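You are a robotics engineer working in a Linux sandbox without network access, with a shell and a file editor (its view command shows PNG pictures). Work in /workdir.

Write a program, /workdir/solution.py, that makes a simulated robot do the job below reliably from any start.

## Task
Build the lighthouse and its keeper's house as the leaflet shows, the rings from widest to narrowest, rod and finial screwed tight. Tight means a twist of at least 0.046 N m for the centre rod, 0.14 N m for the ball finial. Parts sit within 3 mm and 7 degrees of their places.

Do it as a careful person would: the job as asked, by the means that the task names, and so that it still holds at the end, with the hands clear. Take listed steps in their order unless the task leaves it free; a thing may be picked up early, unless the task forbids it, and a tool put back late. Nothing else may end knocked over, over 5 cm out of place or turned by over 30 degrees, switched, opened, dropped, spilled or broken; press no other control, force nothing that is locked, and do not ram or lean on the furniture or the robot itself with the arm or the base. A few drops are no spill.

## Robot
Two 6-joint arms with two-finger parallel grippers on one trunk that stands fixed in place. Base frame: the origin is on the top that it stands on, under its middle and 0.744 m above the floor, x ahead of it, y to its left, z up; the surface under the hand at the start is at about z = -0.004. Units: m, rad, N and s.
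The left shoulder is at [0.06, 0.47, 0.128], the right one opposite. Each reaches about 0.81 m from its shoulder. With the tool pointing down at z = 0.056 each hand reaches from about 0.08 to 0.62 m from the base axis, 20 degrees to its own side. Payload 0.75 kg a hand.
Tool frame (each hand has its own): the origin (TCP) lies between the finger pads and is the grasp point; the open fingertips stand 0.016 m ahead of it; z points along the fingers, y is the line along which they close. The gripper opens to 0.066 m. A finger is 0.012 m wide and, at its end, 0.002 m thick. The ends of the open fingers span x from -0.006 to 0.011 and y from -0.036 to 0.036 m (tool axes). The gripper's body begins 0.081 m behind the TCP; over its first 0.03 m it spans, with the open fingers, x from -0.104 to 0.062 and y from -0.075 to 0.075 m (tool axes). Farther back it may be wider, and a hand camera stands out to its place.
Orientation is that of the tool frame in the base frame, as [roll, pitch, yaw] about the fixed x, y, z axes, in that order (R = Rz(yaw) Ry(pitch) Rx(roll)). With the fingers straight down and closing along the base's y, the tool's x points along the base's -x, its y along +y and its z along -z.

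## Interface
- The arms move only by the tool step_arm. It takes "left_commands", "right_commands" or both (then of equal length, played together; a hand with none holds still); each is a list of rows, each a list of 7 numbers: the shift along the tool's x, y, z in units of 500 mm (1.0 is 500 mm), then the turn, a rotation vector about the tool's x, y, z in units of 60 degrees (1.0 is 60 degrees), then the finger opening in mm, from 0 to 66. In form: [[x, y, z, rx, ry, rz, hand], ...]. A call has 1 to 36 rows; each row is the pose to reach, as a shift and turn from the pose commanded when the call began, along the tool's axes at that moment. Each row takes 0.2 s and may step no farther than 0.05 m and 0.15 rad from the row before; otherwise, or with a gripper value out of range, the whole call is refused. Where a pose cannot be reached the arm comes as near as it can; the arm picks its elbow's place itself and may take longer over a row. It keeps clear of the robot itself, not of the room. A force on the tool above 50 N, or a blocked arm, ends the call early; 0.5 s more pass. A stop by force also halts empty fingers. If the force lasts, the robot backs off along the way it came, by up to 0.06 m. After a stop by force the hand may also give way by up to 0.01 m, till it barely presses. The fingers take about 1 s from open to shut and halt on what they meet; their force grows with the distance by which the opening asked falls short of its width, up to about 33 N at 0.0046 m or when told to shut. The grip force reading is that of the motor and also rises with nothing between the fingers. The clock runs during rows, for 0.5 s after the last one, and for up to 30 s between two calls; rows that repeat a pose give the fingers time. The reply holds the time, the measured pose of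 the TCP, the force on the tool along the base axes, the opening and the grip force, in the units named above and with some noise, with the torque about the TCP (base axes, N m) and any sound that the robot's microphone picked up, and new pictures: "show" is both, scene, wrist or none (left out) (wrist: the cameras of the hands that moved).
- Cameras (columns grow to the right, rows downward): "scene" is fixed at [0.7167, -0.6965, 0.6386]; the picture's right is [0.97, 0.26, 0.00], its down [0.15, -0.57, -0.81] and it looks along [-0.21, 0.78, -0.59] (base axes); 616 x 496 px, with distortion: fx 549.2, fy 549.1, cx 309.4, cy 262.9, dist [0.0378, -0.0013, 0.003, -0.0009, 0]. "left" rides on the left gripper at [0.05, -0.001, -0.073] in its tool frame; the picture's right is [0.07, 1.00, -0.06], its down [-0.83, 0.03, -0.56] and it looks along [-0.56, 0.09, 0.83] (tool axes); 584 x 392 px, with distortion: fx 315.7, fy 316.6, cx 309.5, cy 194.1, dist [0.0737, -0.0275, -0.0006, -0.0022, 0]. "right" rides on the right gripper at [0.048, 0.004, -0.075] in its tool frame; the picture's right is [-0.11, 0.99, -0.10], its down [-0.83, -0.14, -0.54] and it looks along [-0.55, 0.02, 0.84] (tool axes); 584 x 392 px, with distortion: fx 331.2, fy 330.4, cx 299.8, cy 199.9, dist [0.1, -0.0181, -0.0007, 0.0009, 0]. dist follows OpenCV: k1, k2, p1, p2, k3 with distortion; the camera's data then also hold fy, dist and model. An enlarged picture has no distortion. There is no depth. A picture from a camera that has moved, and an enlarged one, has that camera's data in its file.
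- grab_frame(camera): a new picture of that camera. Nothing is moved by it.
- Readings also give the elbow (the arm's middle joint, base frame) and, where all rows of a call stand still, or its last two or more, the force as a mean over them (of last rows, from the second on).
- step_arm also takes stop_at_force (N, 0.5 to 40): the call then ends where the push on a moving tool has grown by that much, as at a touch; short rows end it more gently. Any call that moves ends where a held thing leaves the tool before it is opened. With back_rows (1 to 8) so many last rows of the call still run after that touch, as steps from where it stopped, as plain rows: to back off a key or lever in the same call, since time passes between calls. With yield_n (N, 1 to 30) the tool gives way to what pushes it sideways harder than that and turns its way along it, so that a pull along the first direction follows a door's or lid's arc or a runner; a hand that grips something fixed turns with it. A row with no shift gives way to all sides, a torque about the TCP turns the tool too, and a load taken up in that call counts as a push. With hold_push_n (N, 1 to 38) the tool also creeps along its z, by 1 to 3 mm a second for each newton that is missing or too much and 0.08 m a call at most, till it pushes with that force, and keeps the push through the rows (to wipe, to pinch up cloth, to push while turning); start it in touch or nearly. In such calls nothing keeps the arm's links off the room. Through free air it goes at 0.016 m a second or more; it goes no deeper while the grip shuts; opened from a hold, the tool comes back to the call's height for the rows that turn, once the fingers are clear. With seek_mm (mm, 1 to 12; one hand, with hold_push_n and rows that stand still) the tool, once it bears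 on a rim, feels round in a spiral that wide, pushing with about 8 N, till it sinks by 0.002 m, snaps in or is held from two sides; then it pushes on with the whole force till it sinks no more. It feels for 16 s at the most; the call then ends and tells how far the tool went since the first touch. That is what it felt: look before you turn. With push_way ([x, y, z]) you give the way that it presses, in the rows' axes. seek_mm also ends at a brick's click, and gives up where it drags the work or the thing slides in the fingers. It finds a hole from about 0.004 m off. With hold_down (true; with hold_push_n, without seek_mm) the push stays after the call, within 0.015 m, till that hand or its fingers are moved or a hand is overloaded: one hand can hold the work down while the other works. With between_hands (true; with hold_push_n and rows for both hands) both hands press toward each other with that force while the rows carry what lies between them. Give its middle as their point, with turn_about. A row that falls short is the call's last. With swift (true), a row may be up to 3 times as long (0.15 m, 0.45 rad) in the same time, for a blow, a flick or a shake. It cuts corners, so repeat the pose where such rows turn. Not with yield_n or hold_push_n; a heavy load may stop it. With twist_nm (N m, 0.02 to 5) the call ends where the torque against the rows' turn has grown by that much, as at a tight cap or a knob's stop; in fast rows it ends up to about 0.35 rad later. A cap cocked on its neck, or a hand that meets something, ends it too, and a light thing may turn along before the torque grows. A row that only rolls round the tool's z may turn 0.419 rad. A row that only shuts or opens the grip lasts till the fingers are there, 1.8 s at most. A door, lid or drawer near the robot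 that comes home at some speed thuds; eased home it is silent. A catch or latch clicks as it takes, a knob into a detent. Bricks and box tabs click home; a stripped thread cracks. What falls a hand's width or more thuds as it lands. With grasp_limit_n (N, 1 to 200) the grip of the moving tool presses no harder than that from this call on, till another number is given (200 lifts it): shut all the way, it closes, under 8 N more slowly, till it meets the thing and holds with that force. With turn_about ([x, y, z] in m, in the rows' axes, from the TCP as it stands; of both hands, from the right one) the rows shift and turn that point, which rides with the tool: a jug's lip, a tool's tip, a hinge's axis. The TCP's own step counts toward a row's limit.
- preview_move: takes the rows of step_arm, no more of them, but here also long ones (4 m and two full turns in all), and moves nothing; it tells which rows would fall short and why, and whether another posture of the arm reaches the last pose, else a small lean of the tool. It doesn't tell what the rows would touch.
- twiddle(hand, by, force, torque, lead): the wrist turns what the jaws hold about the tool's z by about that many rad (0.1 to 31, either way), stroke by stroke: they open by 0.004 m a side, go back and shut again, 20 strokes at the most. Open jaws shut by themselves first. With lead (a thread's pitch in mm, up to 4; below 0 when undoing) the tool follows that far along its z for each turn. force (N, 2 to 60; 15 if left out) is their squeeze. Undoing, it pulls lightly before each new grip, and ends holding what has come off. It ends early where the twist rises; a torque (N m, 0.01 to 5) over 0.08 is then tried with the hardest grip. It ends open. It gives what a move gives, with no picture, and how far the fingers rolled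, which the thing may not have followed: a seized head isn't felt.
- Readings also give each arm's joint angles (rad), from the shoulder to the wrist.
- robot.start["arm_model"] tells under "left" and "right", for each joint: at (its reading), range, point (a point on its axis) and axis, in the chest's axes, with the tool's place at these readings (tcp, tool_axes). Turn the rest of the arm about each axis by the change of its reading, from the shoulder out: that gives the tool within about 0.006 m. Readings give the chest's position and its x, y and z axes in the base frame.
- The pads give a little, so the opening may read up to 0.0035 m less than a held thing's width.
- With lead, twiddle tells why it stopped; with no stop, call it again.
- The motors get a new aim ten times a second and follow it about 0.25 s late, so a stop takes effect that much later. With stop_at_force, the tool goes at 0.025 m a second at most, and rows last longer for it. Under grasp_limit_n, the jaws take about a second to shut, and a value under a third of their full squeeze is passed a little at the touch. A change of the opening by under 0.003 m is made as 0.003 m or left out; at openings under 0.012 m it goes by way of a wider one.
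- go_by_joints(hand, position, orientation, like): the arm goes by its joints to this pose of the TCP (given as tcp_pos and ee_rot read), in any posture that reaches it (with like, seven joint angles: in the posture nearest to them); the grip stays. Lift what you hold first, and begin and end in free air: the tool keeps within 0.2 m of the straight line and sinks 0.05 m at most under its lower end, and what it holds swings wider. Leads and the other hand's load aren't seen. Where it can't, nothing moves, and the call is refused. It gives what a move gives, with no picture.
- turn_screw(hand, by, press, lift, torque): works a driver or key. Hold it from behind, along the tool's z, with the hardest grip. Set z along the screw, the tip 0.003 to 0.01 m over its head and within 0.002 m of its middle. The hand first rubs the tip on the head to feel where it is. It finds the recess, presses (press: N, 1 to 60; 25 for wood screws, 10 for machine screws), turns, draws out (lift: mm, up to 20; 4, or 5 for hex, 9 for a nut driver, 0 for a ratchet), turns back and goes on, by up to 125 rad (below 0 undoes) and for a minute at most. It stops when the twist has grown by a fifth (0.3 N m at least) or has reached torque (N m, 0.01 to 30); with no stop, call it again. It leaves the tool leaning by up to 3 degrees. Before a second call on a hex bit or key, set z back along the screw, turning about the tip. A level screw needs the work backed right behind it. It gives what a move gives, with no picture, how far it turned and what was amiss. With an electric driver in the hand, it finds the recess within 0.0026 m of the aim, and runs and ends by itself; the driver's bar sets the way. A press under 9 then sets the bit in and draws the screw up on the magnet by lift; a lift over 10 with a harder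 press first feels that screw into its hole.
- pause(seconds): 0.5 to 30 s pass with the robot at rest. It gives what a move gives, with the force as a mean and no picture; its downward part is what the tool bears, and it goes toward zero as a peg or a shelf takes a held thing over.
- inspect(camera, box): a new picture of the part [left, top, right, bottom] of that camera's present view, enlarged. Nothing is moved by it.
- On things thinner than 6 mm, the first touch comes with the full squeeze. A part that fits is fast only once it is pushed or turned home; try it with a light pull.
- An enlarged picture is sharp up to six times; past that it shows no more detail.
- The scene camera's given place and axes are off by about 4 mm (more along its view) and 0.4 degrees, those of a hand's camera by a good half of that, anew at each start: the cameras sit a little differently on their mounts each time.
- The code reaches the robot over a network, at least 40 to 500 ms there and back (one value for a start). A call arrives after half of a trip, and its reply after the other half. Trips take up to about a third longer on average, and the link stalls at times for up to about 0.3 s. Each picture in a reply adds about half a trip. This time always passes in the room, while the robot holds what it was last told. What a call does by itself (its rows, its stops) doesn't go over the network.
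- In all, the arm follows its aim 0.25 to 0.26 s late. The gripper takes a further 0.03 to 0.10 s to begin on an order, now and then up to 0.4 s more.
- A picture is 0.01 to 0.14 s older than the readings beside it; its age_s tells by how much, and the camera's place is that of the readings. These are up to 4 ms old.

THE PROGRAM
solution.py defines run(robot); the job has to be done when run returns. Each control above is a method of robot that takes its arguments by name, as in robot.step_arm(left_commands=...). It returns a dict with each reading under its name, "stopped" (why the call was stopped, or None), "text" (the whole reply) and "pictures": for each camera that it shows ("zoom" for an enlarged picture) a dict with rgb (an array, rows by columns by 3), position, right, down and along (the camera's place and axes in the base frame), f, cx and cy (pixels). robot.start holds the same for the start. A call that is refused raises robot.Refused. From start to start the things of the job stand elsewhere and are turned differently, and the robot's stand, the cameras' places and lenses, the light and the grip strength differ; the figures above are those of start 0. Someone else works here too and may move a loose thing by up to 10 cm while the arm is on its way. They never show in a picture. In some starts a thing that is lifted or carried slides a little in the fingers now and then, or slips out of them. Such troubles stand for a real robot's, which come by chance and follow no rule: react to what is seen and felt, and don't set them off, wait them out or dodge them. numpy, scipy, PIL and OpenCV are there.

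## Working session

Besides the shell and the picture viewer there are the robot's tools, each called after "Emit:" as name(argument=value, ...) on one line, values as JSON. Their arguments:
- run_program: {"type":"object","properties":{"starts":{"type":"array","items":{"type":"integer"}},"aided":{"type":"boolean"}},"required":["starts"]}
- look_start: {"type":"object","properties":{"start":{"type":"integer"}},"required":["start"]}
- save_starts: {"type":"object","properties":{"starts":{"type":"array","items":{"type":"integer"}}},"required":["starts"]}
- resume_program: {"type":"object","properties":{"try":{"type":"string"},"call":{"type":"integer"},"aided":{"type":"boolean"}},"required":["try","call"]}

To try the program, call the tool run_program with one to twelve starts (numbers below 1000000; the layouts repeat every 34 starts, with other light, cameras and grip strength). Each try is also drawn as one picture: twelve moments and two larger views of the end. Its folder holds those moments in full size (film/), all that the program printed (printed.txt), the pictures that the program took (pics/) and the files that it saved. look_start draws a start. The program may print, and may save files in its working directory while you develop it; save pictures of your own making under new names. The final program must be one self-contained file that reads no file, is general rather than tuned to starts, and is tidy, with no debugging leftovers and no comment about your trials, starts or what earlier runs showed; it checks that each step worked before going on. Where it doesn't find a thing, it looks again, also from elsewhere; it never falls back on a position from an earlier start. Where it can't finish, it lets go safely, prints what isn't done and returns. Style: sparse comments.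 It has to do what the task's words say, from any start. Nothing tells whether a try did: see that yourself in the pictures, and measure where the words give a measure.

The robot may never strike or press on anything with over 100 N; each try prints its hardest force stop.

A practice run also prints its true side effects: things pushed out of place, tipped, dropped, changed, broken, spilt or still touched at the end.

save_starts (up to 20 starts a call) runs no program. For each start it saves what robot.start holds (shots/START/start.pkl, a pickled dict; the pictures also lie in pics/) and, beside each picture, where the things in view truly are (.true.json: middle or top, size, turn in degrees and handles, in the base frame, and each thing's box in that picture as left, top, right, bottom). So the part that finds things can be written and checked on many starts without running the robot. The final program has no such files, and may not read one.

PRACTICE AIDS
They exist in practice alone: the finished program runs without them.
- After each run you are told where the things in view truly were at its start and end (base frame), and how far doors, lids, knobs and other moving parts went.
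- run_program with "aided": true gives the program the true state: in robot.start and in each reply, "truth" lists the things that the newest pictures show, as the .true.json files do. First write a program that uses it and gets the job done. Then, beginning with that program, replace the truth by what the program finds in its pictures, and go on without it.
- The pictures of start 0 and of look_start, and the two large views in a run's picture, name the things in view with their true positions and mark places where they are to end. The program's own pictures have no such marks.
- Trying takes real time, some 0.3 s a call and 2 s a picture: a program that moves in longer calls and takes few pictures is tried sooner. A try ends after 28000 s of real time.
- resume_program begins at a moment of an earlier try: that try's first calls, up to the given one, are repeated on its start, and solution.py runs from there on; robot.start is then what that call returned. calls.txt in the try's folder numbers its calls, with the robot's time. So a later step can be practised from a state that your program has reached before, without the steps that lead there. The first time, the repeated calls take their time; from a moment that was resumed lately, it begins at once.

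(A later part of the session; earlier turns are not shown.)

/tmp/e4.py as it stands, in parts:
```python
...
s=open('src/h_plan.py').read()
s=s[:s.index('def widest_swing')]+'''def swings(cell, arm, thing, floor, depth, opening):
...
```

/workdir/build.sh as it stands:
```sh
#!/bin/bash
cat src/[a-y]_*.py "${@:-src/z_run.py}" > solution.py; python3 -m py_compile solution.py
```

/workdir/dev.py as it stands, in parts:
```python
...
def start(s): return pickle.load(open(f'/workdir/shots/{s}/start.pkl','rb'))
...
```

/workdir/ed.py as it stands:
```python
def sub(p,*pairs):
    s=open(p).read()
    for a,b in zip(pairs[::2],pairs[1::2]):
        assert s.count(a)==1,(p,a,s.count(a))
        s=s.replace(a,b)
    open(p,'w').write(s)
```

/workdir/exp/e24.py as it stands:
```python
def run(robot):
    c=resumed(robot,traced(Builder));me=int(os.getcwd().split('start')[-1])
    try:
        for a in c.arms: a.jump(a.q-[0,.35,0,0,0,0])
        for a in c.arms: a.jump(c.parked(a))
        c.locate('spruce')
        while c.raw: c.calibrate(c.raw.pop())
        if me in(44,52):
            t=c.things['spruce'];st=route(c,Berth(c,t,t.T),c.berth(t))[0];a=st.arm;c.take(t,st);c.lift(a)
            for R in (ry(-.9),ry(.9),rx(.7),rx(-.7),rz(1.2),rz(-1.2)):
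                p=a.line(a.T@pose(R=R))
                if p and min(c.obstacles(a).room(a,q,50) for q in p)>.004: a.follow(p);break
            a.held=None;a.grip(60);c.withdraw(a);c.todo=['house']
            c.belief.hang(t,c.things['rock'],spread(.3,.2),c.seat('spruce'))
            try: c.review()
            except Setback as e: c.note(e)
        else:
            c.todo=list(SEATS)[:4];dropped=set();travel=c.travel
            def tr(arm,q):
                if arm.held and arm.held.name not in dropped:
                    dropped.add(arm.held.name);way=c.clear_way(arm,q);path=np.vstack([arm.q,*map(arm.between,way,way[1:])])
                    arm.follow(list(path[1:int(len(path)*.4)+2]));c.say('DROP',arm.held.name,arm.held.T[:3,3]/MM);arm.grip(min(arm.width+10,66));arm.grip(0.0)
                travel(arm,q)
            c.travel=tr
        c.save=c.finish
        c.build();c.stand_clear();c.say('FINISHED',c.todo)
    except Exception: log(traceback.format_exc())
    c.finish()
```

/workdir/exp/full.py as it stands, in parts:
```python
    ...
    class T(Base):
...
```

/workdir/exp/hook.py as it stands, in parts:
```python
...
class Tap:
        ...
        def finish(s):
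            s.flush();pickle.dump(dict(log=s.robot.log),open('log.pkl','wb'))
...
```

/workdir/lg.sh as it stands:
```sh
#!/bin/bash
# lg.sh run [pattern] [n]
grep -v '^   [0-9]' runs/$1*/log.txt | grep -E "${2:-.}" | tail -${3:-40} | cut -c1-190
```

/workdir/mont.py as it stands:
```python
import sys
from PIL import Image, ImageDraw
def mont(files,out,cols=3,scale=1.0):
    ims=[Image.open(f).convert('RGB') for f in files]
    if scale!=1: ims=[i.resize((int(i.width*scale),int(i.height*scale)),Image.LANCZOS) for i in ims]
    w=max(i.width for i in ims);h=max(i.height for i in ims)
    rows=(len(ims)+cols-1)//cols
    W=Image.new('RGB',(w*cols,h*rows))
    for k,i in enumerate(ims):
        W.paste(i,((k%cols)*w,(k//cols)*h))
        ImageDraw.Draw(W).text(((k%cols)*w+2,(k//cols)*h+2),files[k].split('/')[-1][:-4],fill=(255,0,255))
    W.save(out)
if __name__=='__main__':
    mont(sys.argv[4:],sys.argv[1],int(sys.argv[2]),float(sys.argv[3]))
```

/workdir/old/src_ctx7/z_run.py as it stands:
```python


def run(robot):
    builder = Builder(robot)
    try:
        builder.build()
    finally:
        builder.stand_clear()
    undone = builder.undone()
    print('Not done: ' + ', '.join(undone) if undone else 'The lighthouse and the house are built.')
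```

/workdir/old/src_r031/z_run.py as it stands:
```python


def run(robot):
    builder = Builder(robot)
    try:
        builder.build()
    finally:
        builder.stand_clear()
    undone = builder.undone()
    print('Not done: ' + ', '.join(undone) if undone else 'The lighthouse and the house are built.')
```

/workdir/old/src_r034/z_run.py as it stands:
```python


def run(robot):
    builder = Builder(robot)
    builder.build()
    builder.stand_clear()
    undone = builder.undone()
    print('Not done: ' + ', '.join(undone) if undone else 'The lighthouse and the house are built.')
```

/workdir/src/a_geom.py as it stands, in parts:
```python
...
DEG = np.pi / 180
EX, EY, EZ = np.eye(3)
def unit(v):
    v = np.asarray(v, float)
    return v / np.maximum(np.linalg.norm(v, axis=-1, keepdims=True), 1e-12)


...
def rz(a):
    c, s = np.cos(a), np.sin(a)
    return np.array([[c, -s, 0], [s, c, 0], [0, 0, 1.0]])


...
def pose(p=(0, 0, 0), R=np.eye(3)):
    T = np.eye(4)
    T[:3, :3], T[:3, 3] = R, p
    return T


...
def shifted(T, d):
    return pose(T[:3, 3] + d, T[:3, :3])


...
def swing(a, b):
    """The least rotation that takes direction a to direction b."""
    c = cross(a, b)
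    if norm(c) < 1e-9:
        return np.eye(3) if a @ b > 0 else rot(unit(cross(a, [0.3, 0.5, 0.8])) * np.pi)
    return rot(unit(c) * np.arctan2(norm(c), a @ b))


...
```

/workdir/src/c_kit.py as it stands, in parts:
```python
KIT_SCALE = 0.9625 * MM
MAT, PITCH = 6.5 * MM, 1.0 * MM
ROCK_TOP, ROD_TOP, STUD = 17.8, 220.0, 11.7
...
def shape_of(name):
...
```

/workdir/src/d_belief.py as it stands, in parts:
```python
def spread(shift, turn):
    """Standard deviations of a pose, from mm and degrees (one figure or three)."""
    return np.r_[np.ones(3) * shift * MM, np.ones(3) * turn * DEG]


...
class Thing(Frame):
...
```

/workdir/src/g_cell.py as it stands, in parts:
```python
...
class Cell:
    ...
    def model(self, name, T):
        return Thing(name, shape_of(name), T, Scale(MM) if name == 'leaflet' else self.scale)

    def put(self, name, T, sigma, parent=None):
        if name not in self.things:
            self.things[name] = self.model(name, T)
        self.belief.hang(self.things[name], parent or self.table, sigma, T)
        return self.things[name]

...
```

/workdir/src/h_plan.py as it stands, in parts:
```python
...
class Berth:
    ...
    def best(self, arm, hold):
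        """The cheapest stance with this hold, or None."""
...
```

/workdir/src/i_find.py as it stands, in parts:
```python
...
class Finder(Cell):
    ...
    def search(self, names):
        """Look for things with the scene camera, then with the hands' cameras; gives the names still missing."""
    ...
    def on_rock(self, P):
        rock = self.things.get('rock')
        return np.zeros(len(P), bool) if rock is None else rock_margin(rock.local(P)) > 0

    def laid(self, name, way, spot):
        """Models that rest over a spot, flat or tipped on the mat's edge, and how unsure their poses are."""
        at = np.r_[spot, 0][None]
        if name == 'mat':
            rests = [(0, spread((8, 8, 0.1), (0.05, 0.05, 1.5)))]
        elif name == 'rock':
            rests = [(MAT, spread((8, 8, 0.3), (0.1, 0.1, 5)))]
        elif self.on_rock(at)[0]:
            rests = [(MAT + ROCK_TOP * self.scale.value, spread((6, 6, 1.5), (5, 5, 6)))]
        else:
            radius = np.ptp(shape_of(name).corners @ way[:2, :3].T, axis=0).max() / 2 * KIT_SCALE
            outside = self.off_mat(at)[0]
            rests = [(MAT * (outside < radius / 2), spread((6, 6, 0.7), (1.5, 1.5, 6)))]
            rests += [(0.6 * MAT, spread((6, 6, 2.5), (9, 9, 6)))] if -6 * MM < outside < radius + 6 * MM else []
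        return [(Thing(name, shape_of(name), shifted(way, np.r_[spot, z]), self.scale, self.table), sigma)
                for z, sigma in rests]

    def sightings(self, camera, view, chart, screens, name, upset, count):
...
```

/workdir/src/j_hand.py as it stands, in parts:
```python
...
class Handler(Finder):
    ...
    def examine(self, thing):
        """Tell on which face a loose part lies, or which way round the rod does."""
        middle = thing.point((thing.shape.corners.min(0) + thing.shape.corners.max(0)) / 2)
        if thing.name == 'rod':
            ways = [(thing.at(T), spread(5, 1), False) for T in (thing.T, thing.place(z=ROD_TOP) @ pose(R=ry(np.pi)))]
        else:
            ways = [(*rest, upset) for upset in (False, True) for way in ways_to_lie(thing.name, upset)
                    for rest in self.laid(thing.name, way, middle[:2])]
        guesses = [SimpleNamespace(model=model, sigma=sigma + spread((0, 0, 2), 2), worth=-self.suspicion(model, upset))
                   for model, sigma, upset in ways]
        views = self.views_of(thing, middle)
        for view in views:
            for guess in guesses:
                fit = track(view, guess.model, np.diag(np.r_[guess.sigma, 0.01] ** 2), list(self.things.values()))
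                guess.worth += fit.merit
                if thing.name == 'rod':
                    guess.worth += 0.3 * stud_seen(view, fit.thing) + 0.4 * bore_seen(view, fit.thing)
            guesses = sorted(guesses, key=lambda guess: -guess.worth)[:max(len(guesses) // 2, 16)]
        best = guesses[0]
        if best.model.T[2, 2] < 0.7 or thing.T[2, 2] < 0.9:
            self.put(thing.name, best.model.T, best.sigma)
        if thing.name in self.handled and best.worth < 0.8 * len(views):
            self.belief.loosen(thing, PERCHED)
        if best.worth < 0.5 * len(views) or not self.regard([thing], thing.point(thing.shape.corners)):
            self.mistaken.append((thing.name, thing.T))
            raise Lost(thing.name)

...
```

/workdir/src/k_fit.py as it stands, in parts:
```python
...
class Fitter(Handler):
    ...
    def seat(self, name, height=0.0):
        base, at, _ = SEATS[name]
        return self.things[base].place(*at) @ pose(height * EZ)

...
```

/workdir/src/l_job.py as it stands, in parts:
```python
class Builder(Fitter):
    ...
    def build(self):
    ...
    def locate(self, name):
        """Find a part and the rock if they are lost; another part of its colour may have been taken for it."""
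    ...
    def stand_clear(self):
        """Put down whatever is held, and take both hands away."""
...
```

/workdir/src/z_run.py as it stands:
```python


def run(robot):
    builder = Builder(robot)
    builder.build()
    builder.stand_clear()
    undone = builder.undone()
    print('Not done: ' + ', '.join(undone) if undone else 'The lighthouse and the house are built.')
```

Emit:
run_program(starts=[44,52,70,71,74,75], aided=true)

```text
start 44: the program ran to its end; ended at 89 s after 45 calls; force stops 0; side effects: lh spruce is still touched; picture: runs/037_start44/film.png
truly, at the start (base frame, m): rock base middle [0.47, -0.039, 0.017], turned 118.0 degrees; tower ring middle [0.499, -0.296, 0.014], turned -100.0 degrees; tower ring middle [0.47, 0.3, 0.014], turned 117.0 degrees; tower ring middle [0.443, -0.212, 0.014], turned 65.0 degrees; tower ring middle [0.675, -0.23, 0.014], turned 75.0 degrees; tower ring middle [0.353, 0.128, 0.014], turned 45.0 degrees; tower ring middle [0.632, 0.023, 0.014], turned 168.0 degrees; tower ring middle [0.329, 0.211, 0.014], turned -26.0 degrees; gallery middle [0.578, -0.286, 0.012], turned -79.0 degrees; beacon lens middle [0.476, 0.398, 0.013], turned -114.0 degrees; lamp glazing middle [0.589, 0.206, 0.017], turned -151.0 degrees; tower roof middle [0.664, -0.375, 0.012], turned -44.0 degrees; keeper house middle [0.315, 0.294, 0.022], turned 28.0 degrees; house roof middle [0.414, -0.332, 0.015], turned 167.0 degrees; chimney middle [0.415, 0.25, 0.013], turned 45.0 degrees; toy spruce middle [0.524, -0.412, 0.032], turned -153.0 degrees
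truly, at the end (base frame, m): rock base middle [0.47, -0.039, 0.017], turned 118.0 degrees; tower ring middle [0.499, -0.296, 0.014], turned -100.0 degrees; tower ring middle [0.47, 0.3, 0.014], turned 117.0 degrees; tower ring middle [0.443, -0.212, 0.014], turned 65.0 degrees; tower ring middle [0.675, -0.23, 0.014], turned 75.0 degrees; tower ring middle [0.353, 0.128, 0.014], turned 45.0 degrees; tower ring middle [0.632, 0.023, 0.014], turned 168.0 degrees; tower ring middle [0.329, 0.211, 0.014], turned -26.0 degrees; gallery middle [0.578, -0.286, 0.012], turned -79.0 degrees; beacon lens middle [0.476, 0.398, 0.013], turned -114.0 degrees; lamp glazing middle [0.589, 0.206, 0.017], turned -151.0 degrees; tower roof middle [0.664, -0.375, 0.012], turned -44.0 degrees; keeper house middle [0.315, 0.294, 0.022], turned 28.0 degrees; house roof middle [0.414, -0.332, 0.015], turned 167.0 degrees; chimney middle [0.415, 0.25, 0.013], turned 45.0 degrees; toy spruce middle [0.525, -0.412, 0.061], turned -152.0 degrees

start 52: the program ran to its end; ended at 89 s after 42 calls; force stops 0; side effects: lh spruce is still touched; picture: runs/037_start52/film.png
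truly, at the start (base frame, m): rock base middle [0.419, 0.037, 0.018], turned 88.0 degrees; tower ring middle [0.43, -0.345, 0.016], turned 70.0 degrees; tower ring middle [0.395, 0.29, 0.016], turned 3.0 degrees; tower ring middle [0.36, -0.27, 0.01], turned 56.0 degrees; tower ring middle [0.537, -0.139, 0.016], turned -14.0 degrees; tower ring middle [0.305, 0.218, 0.016], turned 54.0 degrees; tower ring middle [0.607, -0.207, 0.016], turned 0.0 degrees; tower ring middle [0.326, 0.413, 0.016], turned -124.0 degrees; gallery middle [0.406, -0.158, 0.013], turned -18.0 degrees; beacon lens middle [0.452, 0.382, 0.014], turned 73.0 degrees; lamp glazing middle [0.229, 0.262, 0.013], turned -142.0 degrees; tower roof middle [0.55, -0.367, 0.013], turned 69.0 degrees; keeper house middle [0.282, 0.318, 0.023], turned -156.0 degrees; house roof middle [0.623, 0.026, 0.018], turned 73.0 degrees; chimney middle [0.529, 0.331, 0.014], turned -26.0 degrees; toy spruce middle [0.48, -0.276, 0.033], turned -51.0 degrees
truly, at the end (base frame, m): rock base middle [0.419, 0.037, 0.018], turned 88.0 degrees; tower ring middle [0.43, -0.345, 0.016], turned 70.0 degrees; tower ring middle [0.395, 0.29, 0.016], turned 3.0 degrees; tower ring middle [0.36, -0.27, 0.01], turned 56.0 degrees; tower ring middle [0.537, -0.139, 0.016], turned -14.0 degrees; tower ring middle [0.305, 0.218, 0.016], turned 54.0 degrees; tower ring middle [0.607, -0.207, 0.016], turned 0.0 degrees; tower ring middle [0.326, 0.413, 0.016], turned -124.0 degrees; gallery middle [0.406, -0.158, 0.013], turned -18.0 degrees; beacon lens middle [0.452, 0.382, 0.014], turned 73.0 degrees; lamp glazing middle [0.229, 0.262, 0.013], turned -142.0 degrees; tower roof middle [0.55, -0.367, 0.013], turned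 69.0 degrees; keeper house middle [0.282, 0.318, 0.023], turned -156.0 degrees; house roof middle [0.623, 0.026, 0.018], turned 73.0 degrees; chimney middle [0.529, 0.331, 0.014], turned -26.0 degrees; toy spruce middle [0.479, -0.275, 0.061], turned -51.0 degrees

start 70: the program ran to its end; ended at 1220 s after 558 calls; force stops 0; side effects: none; picture: runs/037_start70/film.png
truly, at the start (base frame, m): rock base middle [0.398, -0.092, 0.019], turned 76.0 degrees; tower ring middle [0.342, -0.358, 0.016], turned 115.0 degrees; tower ring middle [0.356, -0.265, 0.016], turned 25.0 degrees; tower ring middle [0.503, -0.485, 0.016], turned 12.0 degrees; tower ring middle [0.613, 0.02, 0.016], turned 165.0 degrees; tower ring middle [0.586, -0.125, 0.016], turned 164.0 degrees; tower ring middle [0.405, -0.297, 0.016], turned -141.0 degrees; tower ring middle [0.562, -0.293, 0.016], turned 79.0 degrees; gallery middle [0.359, 0.049, 0.013], turned -52.0 degrees; beacon lens middle [0.545, 0.247, 0.014], turned -121.0 degrees; lamp glazing middle [0.387, 0.166, 0.019], turned -55.0 degrees; tower roof middle [0.257, -0.523, 0.007], turned -101.0 degrees; keeper house middle [0.301, 0.135, 0.018], turned -175.0 degrees; house roof middle [0.258, -0.383, 0.016], turned 164.0 degrees; chimney middle [0.505, -0.044, 0.014], turned 122.0 degrees; toy spruce middle [0.39, -0.537, 0.027], turned 151.0 degrees
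truly, at the end (base frame, m): rock base middle [0.397, -0.094, 0.019], turned 76.0 degrees; tower ring middle [0.342, -0.358, 0.016], turned 115.0 degrees; tower ring middle [0.355, -0.265, 0.016], turned 25.0 degrees; tower ring middle [0.503, -0.486, 0.016], turned 12.0 degrees; tower ring middle [0.613, 0.02, 0.016], turned 165.0 degrees; tower ring middle [0.586, -0.125, 0.016], turned 164.0 degrees; tower ring middle [0.406, -0.298, 0.016], turned -141.0 degrees; tower ring middle [0.562, -0.293, 0.016], turned 79.0 degrees; gallery middle [0.36, 0.049, 0.013], turned -51.0 degrees; beacon lens middle [0.546, 0.247, 0.014], turned -121.0 degrees; lamp glazing middle [0.387, 0.166, 0.019], turned -55.0 degrees; tower roof middle [0.257, -0.523, 0.007], turned -101.0 degrees; keeper house middle [0.401, -0.127, 0.04], turned 76.0 degrees; house roof middle [0.401, -0.127, 0.065], turned 76.0 degrees; chimney middle [0.401, -0.127, 0.081], turned -127.0 degrees; toy spruce middle [0.35, -0.169, 0.05], turned -115.0 degrees
Lost: lost sight of the spruce
Lost: lost sight of the spruce
The spruce is in place, 0.2 mm off.
Lost: lost sight of the house
Lost: lost sight of the house
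The house is in place, 0.5 mm off.
Lost: lost sight of the roof
Lost: lost sight of the roof
Lost: lost sight of the roof
Setback: no room to take the roof
Lost: lost sight of the roof
Setback: no room to take the roof
Lost: lost sight of the roof
The roof is in place, 0.5 mm off.
Lost: lost sight of the chimney
Lost: lost sight of the chimney
The chimney is in place, 0.2 mm off.

start 71: the program ran to its end; ended at 877 s after 429 calls; force stops 0; side effects: none; picture: runs/037_start71/film.png
truly, at the start (base frame, m): rock base middle [0.446, 0.102, 0.013], turned 113.0 degrees; tower ring middle [0.397, 0.245, 0.01], turned 14.0 degrees; tower ring middle [0.584, -0.213, 0.01], turned 82.0 degrees; tower ring middle [0.512, 0.431, 0.01], turned -75.0 degrees; tower ring middle [0.489, -0.261, 0.01], turned 138.0 degrees; tower ring middle [0.535, -0.057, 0.01], turned -128.0 degrees; tower ring middle [0.341, 0.405, 0.01], turned 140.0 degrees; tower ring middle [0.662, 0.05, 0.01], turned -163.0 degrees; gallery middle [0.424, -0.051, 0.007], turned 37.0 degrees; beacon lens middle [0.656, 0.237, 0.003], turned -74.0 degrees; lamp glazing middle [0.646, 0.096, 0.013], turned 23.0 degrees; tower roof middle [0.456, -0.33, 0.001], turned 22.0 degrees; keeper house middle [0.295, 0.323, 0.012], turned -42.0 degrees; house roof middle [0.394, -0.226, 0.007], turned -113.0 degrees; chimney middle [0.452, 0.335, 0.008], turned 158.0 degrees; toy spruce middle [0.676, -0.238, 0.027], turned -65.0 degrees
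truly, at the end (base frame, m): rock base middle [0.446, 0.102, 0.013], turned 113.0 degrees; tower ring middle [0.398, 0.245, 0.01], turned 14.0 degrees; tower ring middle [0.584, -0.213, 0.01], turned 82.0 degrees; tower ring middle [0.512, 0.431, 0.01], turned -75.0 degrees; tower ring middle [0.489, -0.261, 0.01], turned 138.0 degrees; tower ring middle [0.535, -0.057, 0.01], turned -128.0 degrees; tower ring middle [0.341, 0.405, 0.01], turned 140.0 degrees; tower ring middle [0.662, 0.05, 0.01], turned -163.0 degrees; gallery middle [0.424, -0.051, 0.007], turned 37.0 degrees; beacon lens middle [0.656, 0.237, 0.003], turned -74.0 degrees; lamp glazing middle [0.646, 0.096, 0.013], turned 23.0 degrees; tower roof middle [0.456, -0.33, 0.001], turned 22.0 degrees; keeper house middle [0.469, 0.077, 0.034], turned 113.0 degrees; house roof middle [0.47, 0.077, 0.059], turned -67.0 degrees; chimney middle [0.47, 0.078, 0.076], turned 130.0 degrees; toy spruce middle [0.453, 0.012, 0.044], turned -28.0 degrees
Lost: lost sight of the spruce
Lost: lost sight of the spruce
The spruce is in place, 0.9 mm off.
Lost: lost sight of the house
Lost: lost sight of the house
The house is in place, 0.5 mm off.
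Lost: lost sight of the roof
Lost: lost sight of the roof
The roof is in place, 0.5 mm off.
Lost: lost sight of the chimney
Lost: lost sight of the chimney
The chimney is in place, 0.5 mm off.

start 74: the program ran to its end; ended at 1525 s after 572 calls; force stops 0; side effects: none; picture: runs/037_start74/film.png
truly, at the start (base frame, m): rock base middle [0.427, -0.028, 0.016], turned 118.0 degrees; tower ring middle [0.478, -0.405, 0.013], turned -12.0 degrees; tower ring middle [0.59, -0.182, 0.013], turned -124.0 degrees; tower ring middle [0.431, -0.242, 0.013], turned 47.0 degrees; tower ring middle [0.449, 0.125, 0.013], turned 42.0 degrees; tower ring middle [0.64, -0.318, 0.013], turned -167.0 degrees; tower ring middle [0.653, -0.097, 0.013], turned 68.0 degrees; tower ring middle [0.335, 0.196, 0.013], turned 167.0 degrees; gallery middle [0.379, -0.353, 0.004], turned -164.0 degrees; beacon lens middle [0.434, 0.401, 0.005], turned 130.0 degrees; lamp glazing middle [0.562, 0.3, 0.016], turned -18.0 degrees; tower roof middle [0.694, -0.281, 0.01], turned -77.0 degrees; keeper house middle [0.378, 0.329, 0.02], turned -98.0 degrees; house roof middle [0.366, 0.125, 0.015], turned 95.0 degrees; chimney middle [0.593, 0.223, 0.011], turned 32.0 degrees; toy spruce middle [0.542, -0.274, 0.03], turned -70.0 degrees
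truly, at the end (base frame, m): rock base middle [0.428, -0.029, 0.015], turned 118.0 degrees; tower ring middle [0.478, -0.405, 0.013], turned -12.0 degrees; tower ring middle [0.59, -0.181, 0.013], turned -124.0 degrees; tower ring middle [0.429, -0.243, 0.013], turned 46.0 degrees; tower ring middle [0.449, 0.125, 0.013], turned 42.0 degrees; tower ring middle [0.64, -0.318, 0.013], turned -167.0 degrees; tower ring middle [0.653, -0.097, 0.013], turned 68.0 degrees; tower ring middle [0.335, 0.196, 0.013], turned 167.0 degrees; gallery middle [0.379, -0.353, 0.004], turned -164.0 degrees; beacon lens middle [0.434, 0.401, 0.005], turned 130.0 degrees; lamp glazing middle [0.562, 0.3, 0.016], turned -18.0 degrees; tower roof middle [0.694, -0.281, 0.01], turned -77.0 degrees; keeper house middle [0.453, -0.052, 0.038], turned -61.0 degrees; house roof middle [0.359, 0.082, 0.025], turned 125.0 degrees; chimney middle [0.593, 0.223, 0.011], turned 32.0 degrees; toy spruce middle [0.444, -0.12, 0.047], turned 80.0 degrees
Lost: lost sight of the spruce
Lost: lost sight of the spruce
The spruce is in place, 0.3 mm off.
Lost: lost sight of the house
Lost: lost sight of the house
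The house is in place, 0.5 mm off.
Lost: lost sight of the roof
Lost: lost sight of the roof
Lost: lost sight of the roof
Setback: the left arm was stopped: stopped in row 2 (left hand): the held thing left the tool; the commanded pose is now the measured one
Setback: the left arm was stopped: stopped in row 2 (left hand): the held thing left the tool; the commanded pose is now the measured one
Lost: lost sight of the roof
Lost: lost sight of the roof
Lost: lost sight of the roof
Lost: lost sight of the roof
Lost: lost sight of the roof
Lost: lost sight of the roof
Lost: lost sight of the roof
Lost: lost sight of the roof

start 75: the program ran to its end; ended at 871 s after 386 calls; force stops 0; side effects: none; picture: runs/037_start75/film.png
truly, at the start (base frame, m): rock base middle [0.414, 0.036, 0.016], turned 92.0 degrees; tower ring middle [0.526, -0.08, 0.013], turned -15.0 degrees; tower ring middle [0.576, 0.249, 0.013], turned -147.0 degrees; tower ring middle [0.339, -0.312, 0.007], turned -147.0 degrees; tower ring middle [0.643, -0.226, 0.013], turned 38.0 degrees; tower ring middle [0.614, -0.069, 0.013], turned -105.0 degrees; tower ring middle [0.641, -0.134, 0.013], turned -68.0 degrees; tower ring middle [0.268, 0.49, 0.007], turned 180.0 degrees; gallery middle [0.404, -0.181, 0.01], turned 22.0 degrees; beacon lens middle [0.489, 0.379, 0.012], turned 56.0 degrees; lamp glazing middle [0.3, 0.311, 0.016], turned 54.0 degrees; tower roof middle [0.317, 0.216, 0.01], turned 35.0 degrees; keeper house middle [0.305, 0.421, 0.021], turned 86.0 degrees; house roof middle [0.453, -0.257, 0.016], turned 55.0 degrees; chimney middle [0.394, 0.358, 0.012], turned 144.0 degrees; toy spruce middle [0.499, -0.191, 0.031], turned 66.0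 degrees
truly, at the end (base frame, m): rock base middle [0.414, 0.037, 0.016], turned 92.0 degrees; tower ring middle [0.525, -0.08, 0.013], turned -15.0 degrees; tower ring middle [0.576, 0.249, 0.013], turned -147.0 degrees; tower ring middle [0.339, -0.312, 0.007], turned -147.0 degrees; tower ring middle [0.643, -0.226, 0.013], turned 38.0 degrees; tower ring middle [0.614, -0.069, 0.013], turned -105.0 degrees; tower ring middle [0.641, -0.134, 0.013], turned -68.0 degrees; tower ring middle [0.268, 0.49, 0.007], turned 180.0 degrees; gallery middle [0.406, -0.151, 0.01], turned -4.0 degrees; beacon lens middle [0.489, 0.379, 0.012], turned 56.0 degrees; lamp glazing middle [0.3, 0.311, 0.016], turned 54.0 degrees; tower roof middle [0.317, 0.215, 0.01], turned 35.0 degrees; keeper house middle [0.428, 0.004, 0.039], turned -87.0 degrees; house roof middle [0.428, 0.004, 0.065], turned 93.0 degrees; chimney middle [0.428, 0.004, 0.082], turned 166.0 degrees; toy spruce middle [0.388, -0.053, 0.049], turned -58.0 degrees
Lost: lost sight of the spruce
Lost: lost sight of the spruce
The spruce is in place, 0.3 mm off.
Lost: lost sight of the house
Lost: lost sight of the house
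The house is in place, 0.5 mm off.
Lost: lost sight of the roof
Lost: lost sight of the roof
The roof is in place, 0.6 mm off.
Lost: lost sight of the chimney
Lost: lost sight of the chimney
The chimney is in place, 0.4 mm off.
```

```bash
cd /workdir && ./build.sh; tail -n1 runs/037_start44/log.txt | cut -c1-160; for s in 74 70; do echo == $s; ./lg.sh 037_start$s 'pick|width|SETB|DROP|exam|survey|DONE' 200 | sed -n '/DROP roof/,/DONE roof/p' | cut -c1-130 | cut -d' ' -f1,4-; done; grep -h 'DROP\|examined' runs/037_start7[15]/log.txt | cut -d' ' -f4- | tr '\n' ';'
```

```text
== 74
#252 DROP roof [382.   72.7  89.5]
#255 SETBACK lost sight of the roof < step fit carry check_hold
#255 SETBACK lost sight of the roof < 
#268 survey scene 1 missing []
#278 examined roof tilt 0 -> 0
#278 pick left lean 30 cost 0.8
#285 SETBACK the left arm was stopped: stopped in row 2 (left hand): the held thing left the tool; the commanded pose is
#302 examined roof tilt 0 -> 0
#302 pick left lean -30 cost 1.0
#309 SETBACK the left arm was stopped: stopped in row 2 (left hand): the held thing left the tool; the commanded pose is
#324 SETBACK lost sight of the roof < step examine examine
#336 survey scene 1 missing []
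#344 SETBACK lost sight of the roof < step examine examine
#356 survey scene 1 missing []
#364 SETBACK lost sight of the roof < step examine examine
#376 survey scene 1 missing []
#384 SETBACK lost sight of the roof < step examine examine
#396 survey scene 1 missing []
#404 SETBACK lost sight of the roof < step examine examine
#416 survey scene 1 missing ['roof']
#421 survey left 1 missing ['roof']
#426 survey left 1 missing ['roof']
#432 survey right 1 missing ['roof']
#437 survey right 1 missing ['roof']
#443 survey left 1 missing ['roof']
#448 survey left 1 missing ['roof']
#454 survey right 1 missing ['roof']
#459 survey right 1 missing ['roof']
#468 survey scene 5 missing []
#476 SETBACK lost sight of the roof < step examine examine
#488 survey scene 1 missing ['roof']
#493 survey left 1 missing ['roof']
#498 survey left 1 missing ['roof']
#504 survey right 1 missing ['roof']
#509 survey right 1 missing ['roof']
#515 survey left 1 missing ['roof']
#520 survey left 1 missing ['roof']
#526 survey right 1 missing ['roof']
#531 survey right 1 missing ['roof']
#540 survey scene 5 missing []
#548 SETBACK lost sight of the roof < step examine examine
#560 survey scene 1 missing []
#568 SETBACK lost sight of the roof < step examine examine
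== 70
#232 DROP roof [ 360.9 -284.2  167.9]
#235 SETBACK lost sight of the roof < step fit carry check_hold
#236 SETBACK lost sight of the roof < 
#249 survey scene 1 missing []
#258 examined roof tilt 137 -> 148
#258 pick right lean -135 cost 1.5
#263 SETBACK lost sight of the roof < step take take
#276 survey scene 1 missing []
#285 examined roof tilt 137 -> 148
#285 pick right lean 148 cost 1.2
#289 SETBACK no room to take the roof < step take take
#304 examined roof tilt 146 -> 148
#304 pick right lean -122 cost 2.4
#309 SETBACK lost sight of the roof < step take take
#322 survey scene 1 missing []
#331 examined roof tilt 137 -> 148
#331 pick right lean -135 cost 1.4
#336 SETBACK no room to take the roof < step take take
#349 examined roof tilt 146 -> 144
#349 pick right lean 148 cost 6.4
#359 width 45.6/47.3 sq 32 [-5.9  0.   4.9  0.7 -0.7  0.8]
#372 pick left lean 52 cost 0.9
#375 SETBACK lost sight of the roof < step take take
#388 survey scene 2 missing []
#399 examined roof tilt 89 -> 90
#399 pick right lean -42 cost 0.8
#407 width 45.6/47.3 sq 32 [-1.2  0.  -1.1 -0.1  0.   0. ]
#450 DONE roof [-0.  0.  0.] rock [ 394.  -101.9] 75.7
DROP spruce [ 620.2 -149.7   89.3];examined spruce tilt 0 -> 0;DROP house [381.1 264.5  75.3];examined house tilt 90 -> 90;DROP roof [ 411.9 -189.6   71.5];examined roof tilt 6 -> 6;examined chimney tilt 0 -> 0;DROP chimney [462.5 236.3  58.4];examined chimney tilt 0 -> 0;DROP spruce [ 443.  -153.3   68.8];examined spruce tilt 108 -> 104;DROP house [356.2 260.5  83.8];examined house tilt 1 -> 0;DROP roof [ 460.5 -173.4   96.6];examined roof tilt 0 -> 0;examined chimney tilt 1 -> 0;DROP chimney [415.7 238.9  86.4];examined chimney tilt 89 -> 88;
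```

```bash
cd /workdir && tail -n4 runs/037_start44/log.txt | cut -c1-160; sed -n '/#278 .*pick/,/#324/p' runs/037_start74/log.txt | grep 'roof' | cut -c1-130;  python3 - <<'EOF'
import glob,re
from mont import mont
F=[f for f in sorted(glob.glob('runs/037_start74/L*.jpg')) if 277<=int(f[-9:-5])<=324]
print([f[-9:-4] for f in F]);F=F[:4]+F[4:-4:2][:4]+F[-4:];mont(F,'v/s.png',4,.5)
EOF
```

```text
    for R in (ry(-.9),ry(.9),rx(.7),rx(-.7),rz(1.2),rz(-1.2)):
                             ^^
NameError: name 'rx' is not defined. Did you mean: 'rz'?

   280l roof     sh1.00 n264 su0 d[ 0.3  0.1  0.3 -0.  -0.   0.1] err[-3.   3.2  1.4] tilt 0.1/0
   282l roof     sh1.00 n398 su0 d[-0.1 -0.1  0.1 -0.1 -0.  -0. ] err[-3.1  3.2  1.4] tilt 0.1/0
   284l roof     sh0.99 n471 su0 d[-0.1  0.1  0.1 -0.   0.  -0. ] err[-3.1  3.2  1.4] tilt 0.1/0
#288 t645 r819 STEP roof
   301s roof     MOVED sh0.88 n198 su3 d[-6.9 -4.9 -0.3  0.  -0.1  0.9] err[-3.1  3.3  1.2] tilt 0.1/0
   302l roof     sh0.85 n366 su3 d[ 2.  -0.9 -1.1 -0.2 -0.1 -0. ] err[-3.2  3.2  0.9] tilt 0.1/0
#302 t682 r870 examined roof tilt 0 -> 0
   304l roof     sh0.99 n241 su1 d[ 3.5  1.1  0.5  0.  -0.2  0. ] err[-1.7  3.6  1. ] tilt 0.1/0
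   306l roof     sh1.00 n300 su1 d[-0.3  0.2  0.1  0.  -0.  -0. ] err[-1.8  3.7  1.2] tilt 0.1/0
   308l roof     sh1.00 n315 su1 d[ 0.4 -0.1  0.2 -0.  -0.1  0.1] err[-1.7  3.7  1.1] tilt 0.1/0
#312 t718 r898 STEP roof
#324 t758 r943 SETBACK lost sight of the roof < step examine examine
['0277s', '0278l', '0280l', '0282l', '0284l', '0293s', '0295r', '0298l', '0300l', '0301s', '0302l', '0304l', '0306l', '0308l', '0317s', '0319r', '0322l', '0324l']
```

View /workdir/v/s.png

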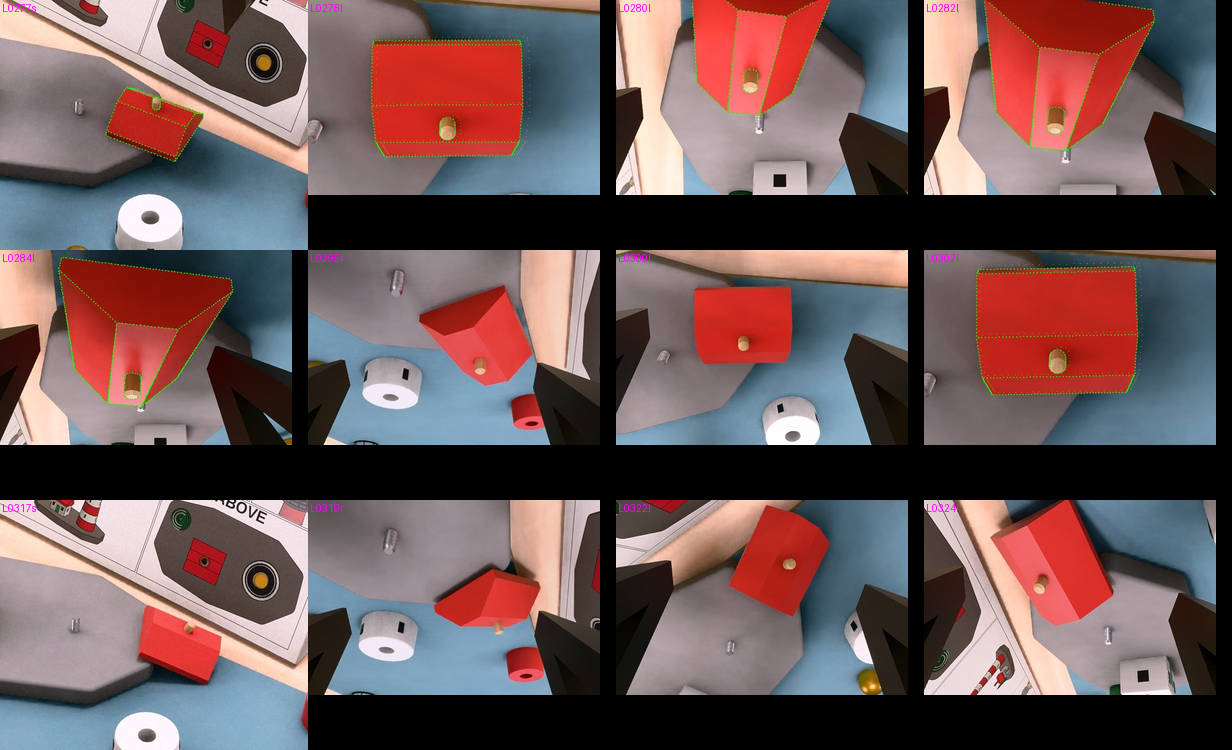

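```bash
cd /workdir && python3 - <<'EOF'
import glob,re,collections
C=collections.Counter();E=[]
for f in sorted(glob.glob('runs/0[23][0-9]_start*/log.txt')):
    if f[5:8] in('032','033','035','036','037'): continue
    st=None;L=[l for l in open(f) if l.startswith('#')]
    for i,l in enumerate(L):
        if ' STEP ' in l: st=l.split('STEP ')[1].strip()
        if 'SETBACK' in l: C[re.sub(r'(ring \d|spruce|house|roof|chimney|rod|gallery|lens|glazing|cap|finial)','X',l.split('SETBACK ')[1].strip())[:90]]+=1
        m=re.search(r'width ([\d.]+)/([\d.]+)',l)
        if m and st=='roof': E.append((f[5:17],float(m[2])<50.5,L[i-1].split()[-3],m[1],m[2]))
print(len(E),[e for e in E if e[1]])
for k,v in C.most_common(14): print(v,k)
EOF
grep -h "left the tool" runs/0[23][0-4]_*/log.txt | wc -l
```

```text
43 [('026_start102', True, '42', '45.8', '47.6'), ('026_start103', True, '-30', '46.0', '47.9'), ('026_start105', True, '42', '46.2', '47.8'), ('026_start108', True, '30', '46.8', '48.6'), ('027_start114', True, '42', '46.0', '47.9'), ('027_start121', True, '42', '46.9', '48.5'), ('030_start122', True, '52', '46.0', '47.3'), ('030_start127', True, '30', '47.1', '48.7'), ('030_start129', True, '42', '47.5', '49.5'), ('030_start130', True, '-30', '45.2', '46.6'), ('031_start156', True, '42', '45.9', '47.5'), ('031_start161', True, '-30', '47.3', '48.7'), ('031_start169', True, '42', '48.0', '49.7')]
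91 no hand can bring the X to its place < step route
19 lost sight of the X < step take take
16 lost sight of the rock < step fit thread watch watch
12 the left arm was stopped on its way < step screw stroke stroke sweep sweep follow send
12 it was not home < step
11 the X does not go on < step fit thread
11 the left arm was stopped on its way < step screw stroke sweep follow send
10 the X sits badly in the hand < step fit carry
10 lost sight of the rock and the X and the X and the X and the X and the X and the X and the
9 no clear way for the left arm < step screw __init__ travel
8 lost sight of the X <
7 the X has moved out of reach < step screw stroke stroke sweep sweep
7 lost sight of the X < step screw stroke stroke
7 lost sight of the X < step examine examine
3
```

```bash
cd /workdir && grep -H "SETBACK.*\(check_hold\|lift\|carry\)" runs/02*/log.txt runs/03[01]*/log.txt | grep -v "sits badly" | sed 's/runs.//;s/.log.txt:#[0-9]* t[0-9]* r[0-9]* SETBACK//' | cut -c1-130; grep -H "sits badly" runs/02*/log.txt runs/03[01]*/log.txt | sed 's/runs.//;s/.log.txt:#[0-9]* t[0-9]* r[0-9]* SETBACK//' | cut -c1-40 | tr '\n' ';'
```

```text
025_start72 the right arm was stopped on its way < step fit carry travel follow send
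025_start72 lost sight of the ring 3 < put_back set_down carry check_hold
026_start113 the right arm was stopped on its way < step lift glide follow send
026_start113 the left arm was stopped on its way < step lift glide follow send
027_start116 the right arm was stopped on its way < step fit carry travel follow send
027_start117 the right arm was stopped on its way < step lift glide follow send
027_start119 no clear way for the left arm < step fit carry travel
030_start125 the left arm was stopped on its way < step lift glide follow send
030_start128 the right arm was stopped on its way < step lift glide follow send
031_start168 the left arm was stopped on its way < step fit carry travel follow send
025_start72 the ring 3 sits badly in the;026_start113 the finial sits badly in th;026_start113 the finial sits badly in th;026_start113 the finial sits badly in th;026_start113 the finial sits badly in th;026_start113 the finial sits badly in th;026_start113 the finial sits badly in th;026_start113 the finial sits badly in th;026_start113/log.txt:    raise Setback(f;026_start113/log.txt:<run_path>.Setback:;027_start115 the finial sits badly in th;027_start115/log.txt:    raise Setback(f;027_start115/log.txt:<run_path>.Setback:;027_start121 the ring 5 sits badly in th;
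```

```bash
cd /workdir && grep -n "def leaning" src/*.py; cat > /tmp/e4.py <<'EOF'
import ed
ed.sub('src/i_find.py',
"""        \"\"\"Models that rest over a spot, flat or tipped on the mat's edge, and how unsure their poses are.\"\"\"
        at = np.r_[spot, 0][None]
""",
"""        \"\"\"Models that rest over a spot, flat or tipped on an edge, and how unsure their poses are.\"\"\"
        at = np.r_[spot, 0][None]
        radius = np.ptp(shape_of(name).corners @ way[:2, :3].T, axis=0).max() / 2 * KIT_SCALE
""",
"""            radius = np.ptp(shape_of(name).corners @ way[:2, :3].T, axis=0).max() / 2 * KIT_SCALE
            outside""","""            outside""",
"""        return [(Thing(name, shape_of(name), shifted(way, np.r_[spot, z]), self.scale, self.table), sigma)
                for z, sigma in rests]
""",
"""        rests = [(pose(at[0] + z * EZ), sigma) for z, sigma in rests]
        rests += self.leaning(at[0], radius) if name in self.handled else []
        return [(Thing(name, shape_of(name), T @ way, self.scale, self.table), sigma) for T, sigma in rests]

    def leaning(self, at, radius):
        \"\"\"The slope on which a part lies if it reaches over the rock's rim, and how unsure that is.\"\"\"
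        rim = radius * np.array([rz(a) @ EX for a in np.arange(0, 360, 10) * DEG])
        over = self.on_rock(at + rim)
        if not 0 < over.mean() < 0.6:
            return []
        height = ROCK_TOP * KIT_SCALE / (1 + np.cos(np.pi * over.mean()))
        normal = unit(radius * EZ - height * unit(rim[over].sum(0)))
        return [(pose(at + (MAT + height) * EZ, swing(EZ, normal)), spread((6, 6, 3), (10, 10, 7)))]
""")
ed.sub('src/j_hand.py',"if best.model.T[2, 2] < 0.7 or thing.T[2, 2] < 0.9:","if best.model.T[2, 2] < 0.99 or thing.T[2, 2] < 0.9:")
ed.sub('exp/e24.py',"rx(.7),rx(-.7),","swing(EZ,unit([0,.8,1])),swing(EZ,unit([0,-.8,1])),",
"        c.locate('spruce')\n",
"""        if robot.start['clock']>0:
            c.lost=[n for n in c.lost if n not in('spruce','house','roof')];c.locate('chimney')
            for n in('spruce','house'): c.put(n,c.seat(n),spread(.5,.3),c.things['rock'])
            c.handled.add('roof');c.lost.append('roof');c.todo=['roof'];c.build();c.stand_clear();c.finish();return
        c.locate('spruce')
""")
EOF
grep -q "def leaning" src/i_find.py || ./py /tmp/e4.py; ./build.sh && python3 lint.py; sed -n '310,318p' runs/037_start74/calls.txt | cut -c1-80; cat resume.txt | tail -3; ./build.sh exp/hook.py exp/full.py exp/e24.py
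```

```text
attr? min 666
attr? max 666
unused: []
long: []
310 710.7 s step_arm
311 714.3 s step_arm
312 717.5 s step_arm
313 725.7 s step_arm
314 726.7 s go_by_joints
315 729.3 s step_arm
316 730.3 s go_by_joints
317 731.2 s inspect
318 738.2 s step_arm
```

Emit:
resume_program(try="037_start74", call=316, aided=true)

```text
start 74: the program crashed; ended at 731 s after 0 calls; force stops 0; side effects: none; picture: runs/038_start74/film.png
truly, at the start (base frame, m): rock base middle [0.427, -0.028, 0.016], turned 118.0 degrees; tower ring middle [0.478, -0.405, 0.013], turned -12.0 degrees; tower ring middle [0.59, -0.182, 0.013], turned -124.0 degrees; tower ring middle [0.431, -0.242, 0.013], turned 47.0 degrees; tower ring middle [0.449, 0.125, 0.013], turned 42.0 degrees; tower ring middle [0.64, -0.318, 0.013], turned -167.0 degrees; tower ring middle [0.653, -0.097, 0.013], turned 68.0 degrees; tower ring middle [0.335, 0.196, 0.013], turned 167.0 degrees; gallery middle [0.379, -0.353, 0.004], turned -164.0 degrees; beacon lens middle [0.434, 0.401, 0.005], turned 130.0 degrees; lamp glazing middle [0.562, 0.3, 0.016], turned -18.0 degrees; tower roof middle [0.694, -0.281, 0.01], turned -77.0 degrees; keeper house middle [0.378, 0.329, 0.02], turned -98.0 degrees; house roof middle [0.366, 0.125, 0.015], turned 95.0 degrees; chimney middle [0.593, 0.223, 0.011], turned 32.0 degrees; toy spruce middle [0.542, -0.274, 0.03], turned -70.0 degrees
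truly, at the end (base frame, m): rock base middle [0.428, -0.029, 0.015], turned 118.0 degrees; tower ring middle [0.478, -0.405, 0.013], turned -12.0 degrees; tower ring middle [0.59, -0.181, 0.013], turned -124.0 degrees; tower ring middle [0.429, -0.243, 0.013], turned 46.0 degrees; tower ring middle [0.449, 0.125, 0.013], turned 42.0 degrees; tower ring middle [0.64, -0.318, 0.013], turned -167.0 degrees; tower ring middle [0.653, -0.097, 0.013], turned 68.0 degrees; tower ring middle [0.335, 0.196, 0.013], turned 167.0 degrees; gallery middle [0.379, -0.353, 0.004], turned -164.0 degrees; beacon lens middle [0.434, 0.401, 0.005], turned 130.0 degrees; lamp glazing middle [0.562, 0.3, 0.016], turned -18.0 degrees; tower roof middle [0.694, -0.281, 0.01], turned -77.0 degrees; keeper house middle [0.453, -0.052, 0.038], turned -61.0 degrees; house roof middle [0.359, 0.082, 0.025], turned 125.0 degrees; chimney middle [0.593, 0.223, 0.011], turned 32.0 degrees; toy spruce middle [0.444, -0.12, 0.047], turned 80.0 degrees
Traceback (most recent call last):
  File "solution.py", line 2446, in run
    c=resumed(robot,traced(Builder));me=int(os.getcwd().split('start')[-1])
  File "solution.py", line 2401, in resumed
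    return hooked(Base)(robot,'/workdir/runs/'+ck[-1] if ck else None)
           ~~~~~~~~~~~~^^^^^^^^^^^^^^^^^^^^^^^^^^^^^^^^^^^^^^^^^^^^^^^
  File "solution.py", line 2356, in __init__
    else: super().__init__(tap)
          ~~~~~~~~~~~~~~~~^^^^^
  File "solution.py", line 2189, in __init__
    super().__init__(robot)
    ~~~~~~~~~~~~~~~~^^^^^^^
  File "solution.py", line 1524, in __init__
    super().__init__(robot)
    ~~~~~~~~~~~~~~~~^^^^^^^
  File "solution.py", line 1107, in __init__
    self.arms = [Arm(robot, side, self.belief) for side in ('left', 'right')]
                 ~~~^^^^^^^^^^^^^^^^^^^^^^^^^^
  File "solution.py", line 914, in __init__
    mount = inv(self.reading) @ camera_pose(start['pictures'][side])
                                            ~~~~~~~~~~~~~~~~~^^^^^^
KeyError: 'left'
```

Emit:
run_program(starts=[44,52], aided=true)

```text
start 44: the program ran to its end; ended at 307 s after 208 calls; force stops 0; side effects: none; picture: runs/039_start44/film.png
truly, at the start (base frame, m): rock base middle [0.47, -0.039, 0.017], turned 118.0 degrees; tower ring middle [0.499, -0.296, 0.014], turned -100.0 degrees; tower ring middle [0.47, 0.3, 0.014], turned 117.0 degrees; tower ring middle [0.443, -0.212, 0.014], turned 65.0 degrees; tower ring middle [0.675, -0.23, 0.014], turned 75.0 degrees; tower ring middle [0.353, 0.128, 0.014], turned 45.0 degrees; tower ring middle [0.632, 0.023, 0.014], turned 168.0 degrees; tower ring middle [0.329, 0.211, 0.014], turned -26.0 degrees; gallery middle [0.578, -0.286, 0.012], turned -79.0 degrees; beacon lens middle [0.476, 0.398, 0.013], turned -114.0 degrees; lamp glazing middle [0.589, 0.206, 0.017], turned -151.0 degrees; tower roof middle [0.664, -0.375, 0.012], turned -44.0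 degrees; keeper house middle [0.315, 0.294, 0.022], turned 28.0 degrees; house roof middle [0.414, -0.332, 0.015], turned 167.0 degrees; chimney middle [0.415, 0.25, 0.013], turned 45.0 degrees; toy spruce middle [0.524, -0.412, 0.032], turned -153.0 degrees
truly, at the end (base frame, m): rock base middle [0.47, -0.038, 0.017], turned 119.0 degrees; tower ring middle [0.499, -0.296, 0.014], turned -100.0 degrees; tower ring middle [0.47, 0.3, 0.014], turned 117.0 degrees; tower ring middle [0.443, -0.212, 0.014], turned 65.0 degrees; tower ring middle [0.675, -0.23, 0.014], turned 75.0 degrees; tower ring middle [0.353, 0.128, 0.014], turned 45.0 degrees; tower ring middle [0.632, 0.023, 0.014], turned 168.0 degrees; tower ring middle [0.329, 0.211, 0.014], turned -26.0 degrees; gallery middle [0.578, -0.286, 0.012], turned -79.0 degrees; beacon lens middle [0.476, 0.398, 0.013], turned -114.0 degrees; lamp glazing middle [0.589, 0.206, 0.017], turned -151.0 degrees; tower roof middle [0.664, -0.375, 0.012], turned -44.0 degrees; keeper house middle [0.496, -0.061, 0.04], turned 118.0 degrees; house roof middle [0.414, -0.332, 0.015], turned 167.0 degrees; chimney middle [0.415, 0.25, 0.013], turned 45.0 degrees; toy spruce middle [0.488, -0.13, 0.05], turned 42.0 degrees
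Lost: lost sight of the spruce
The spruce is in place, 0.4 mm off.
The house is in place, 0.7 mm off.

start 52: the program ran to its end; ended at 374 s after 184 calls; force stops 0; side effects: none; picture: runs/039_start52/film.png
truly, at the start (base frame, m): rock base middle [0.419, 0.037, 0.018], turned 88.0 degrees; tower ring middle [0.43, -0.345, 0.016], turned 70.0 degrees; tower ring middle [0.395, 0.29, 0.016], turned 3.0 degrees; tower ring middle [0.36, -0.27, 0.01], turned 56.0 degrees; tower ring middle [0.537, -0.139, 0.016], turned -14.0 degrees; tower ring middle [0.305, 0.218, 0.016], turned 54.0 degrees; tower ring middle [0.607, -0.207, 0.016], turned 0.0 degrees; tower ring middle [0.326, 0.413, 0.016], turned -124.0 degrees; gallery middle [0.406, -0.158, 0.013], turned -18.0 degrees; beacon lens middle [0.452, 0.382, 0.014], turned 73.0 degrees; lamp glazing middle [0.229, 0.262, 0.013], turned -142.0 degrees; tower roof middle [0.55, -0.367, 0.013], turned 69.0 degrees; keeper house middle [0.282, 0.318, 0.023], turned -156.0 degrees; house roof middle [0.623, 0.026, 0.018], turned 73.0 degrees; chimney middle [0.529, 0.331, 0.014], turned -26.0 degrees; toy spruce middle [0.48, -0.276, 0.033], turned -51.0 degrees
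truly, at the end (base frame, m): rock base middle [0.419, 0.037, 0.018], turned 88.0 degrees; tower ring middle [0.43, -0.345, 0.016], turned 70.0 degrees; tower ring middle [0.395, 0.29, 0.016], turned 3.0 degrees; tower ring middle [0.36, -0.27, 0.01], turned 56.0 degrees; tower ring middle [0.537, -0.139, 0.016], turned -14.0 degrees; tower ring middle [0.305, 0.218, 0.016], turned 54.0 degrees; tower ring middle [0.607, -0.207, 0.016], turned 0.0 degrees; tower ring middle [0.326, 0.413, 0.016], turned -124.0 degrees; gallery middle [0.406, -0.158, 0.013], turned -18.0 degrees; beacon lens middle [0.452, 0.382, 0.014], turned 73.0 degrees; lamp glazing middle [0.229, 0.262, 0.013], turned -142.0 degrees; tower roof middle [0.55, -0.367, 0.013], turned 69.0 degrees; keeper house middle [0.429, 0.004, 0.041], turned 88.0 degrees; house roof middle [0.623, 0.026, 0.018], turned 73.0 degrees; chimney middle [0.529, 0.331, 0.014], turned -26.0 degrees; toy spruce middle [0.387, -0.051, 0.051], turned 35.0 degrees
Lost: lost sight of the spruce
The spruce is in place, 0.6 mm off.
Lost: lost sight of the house
The house is in place, 0.8 mm off.
```

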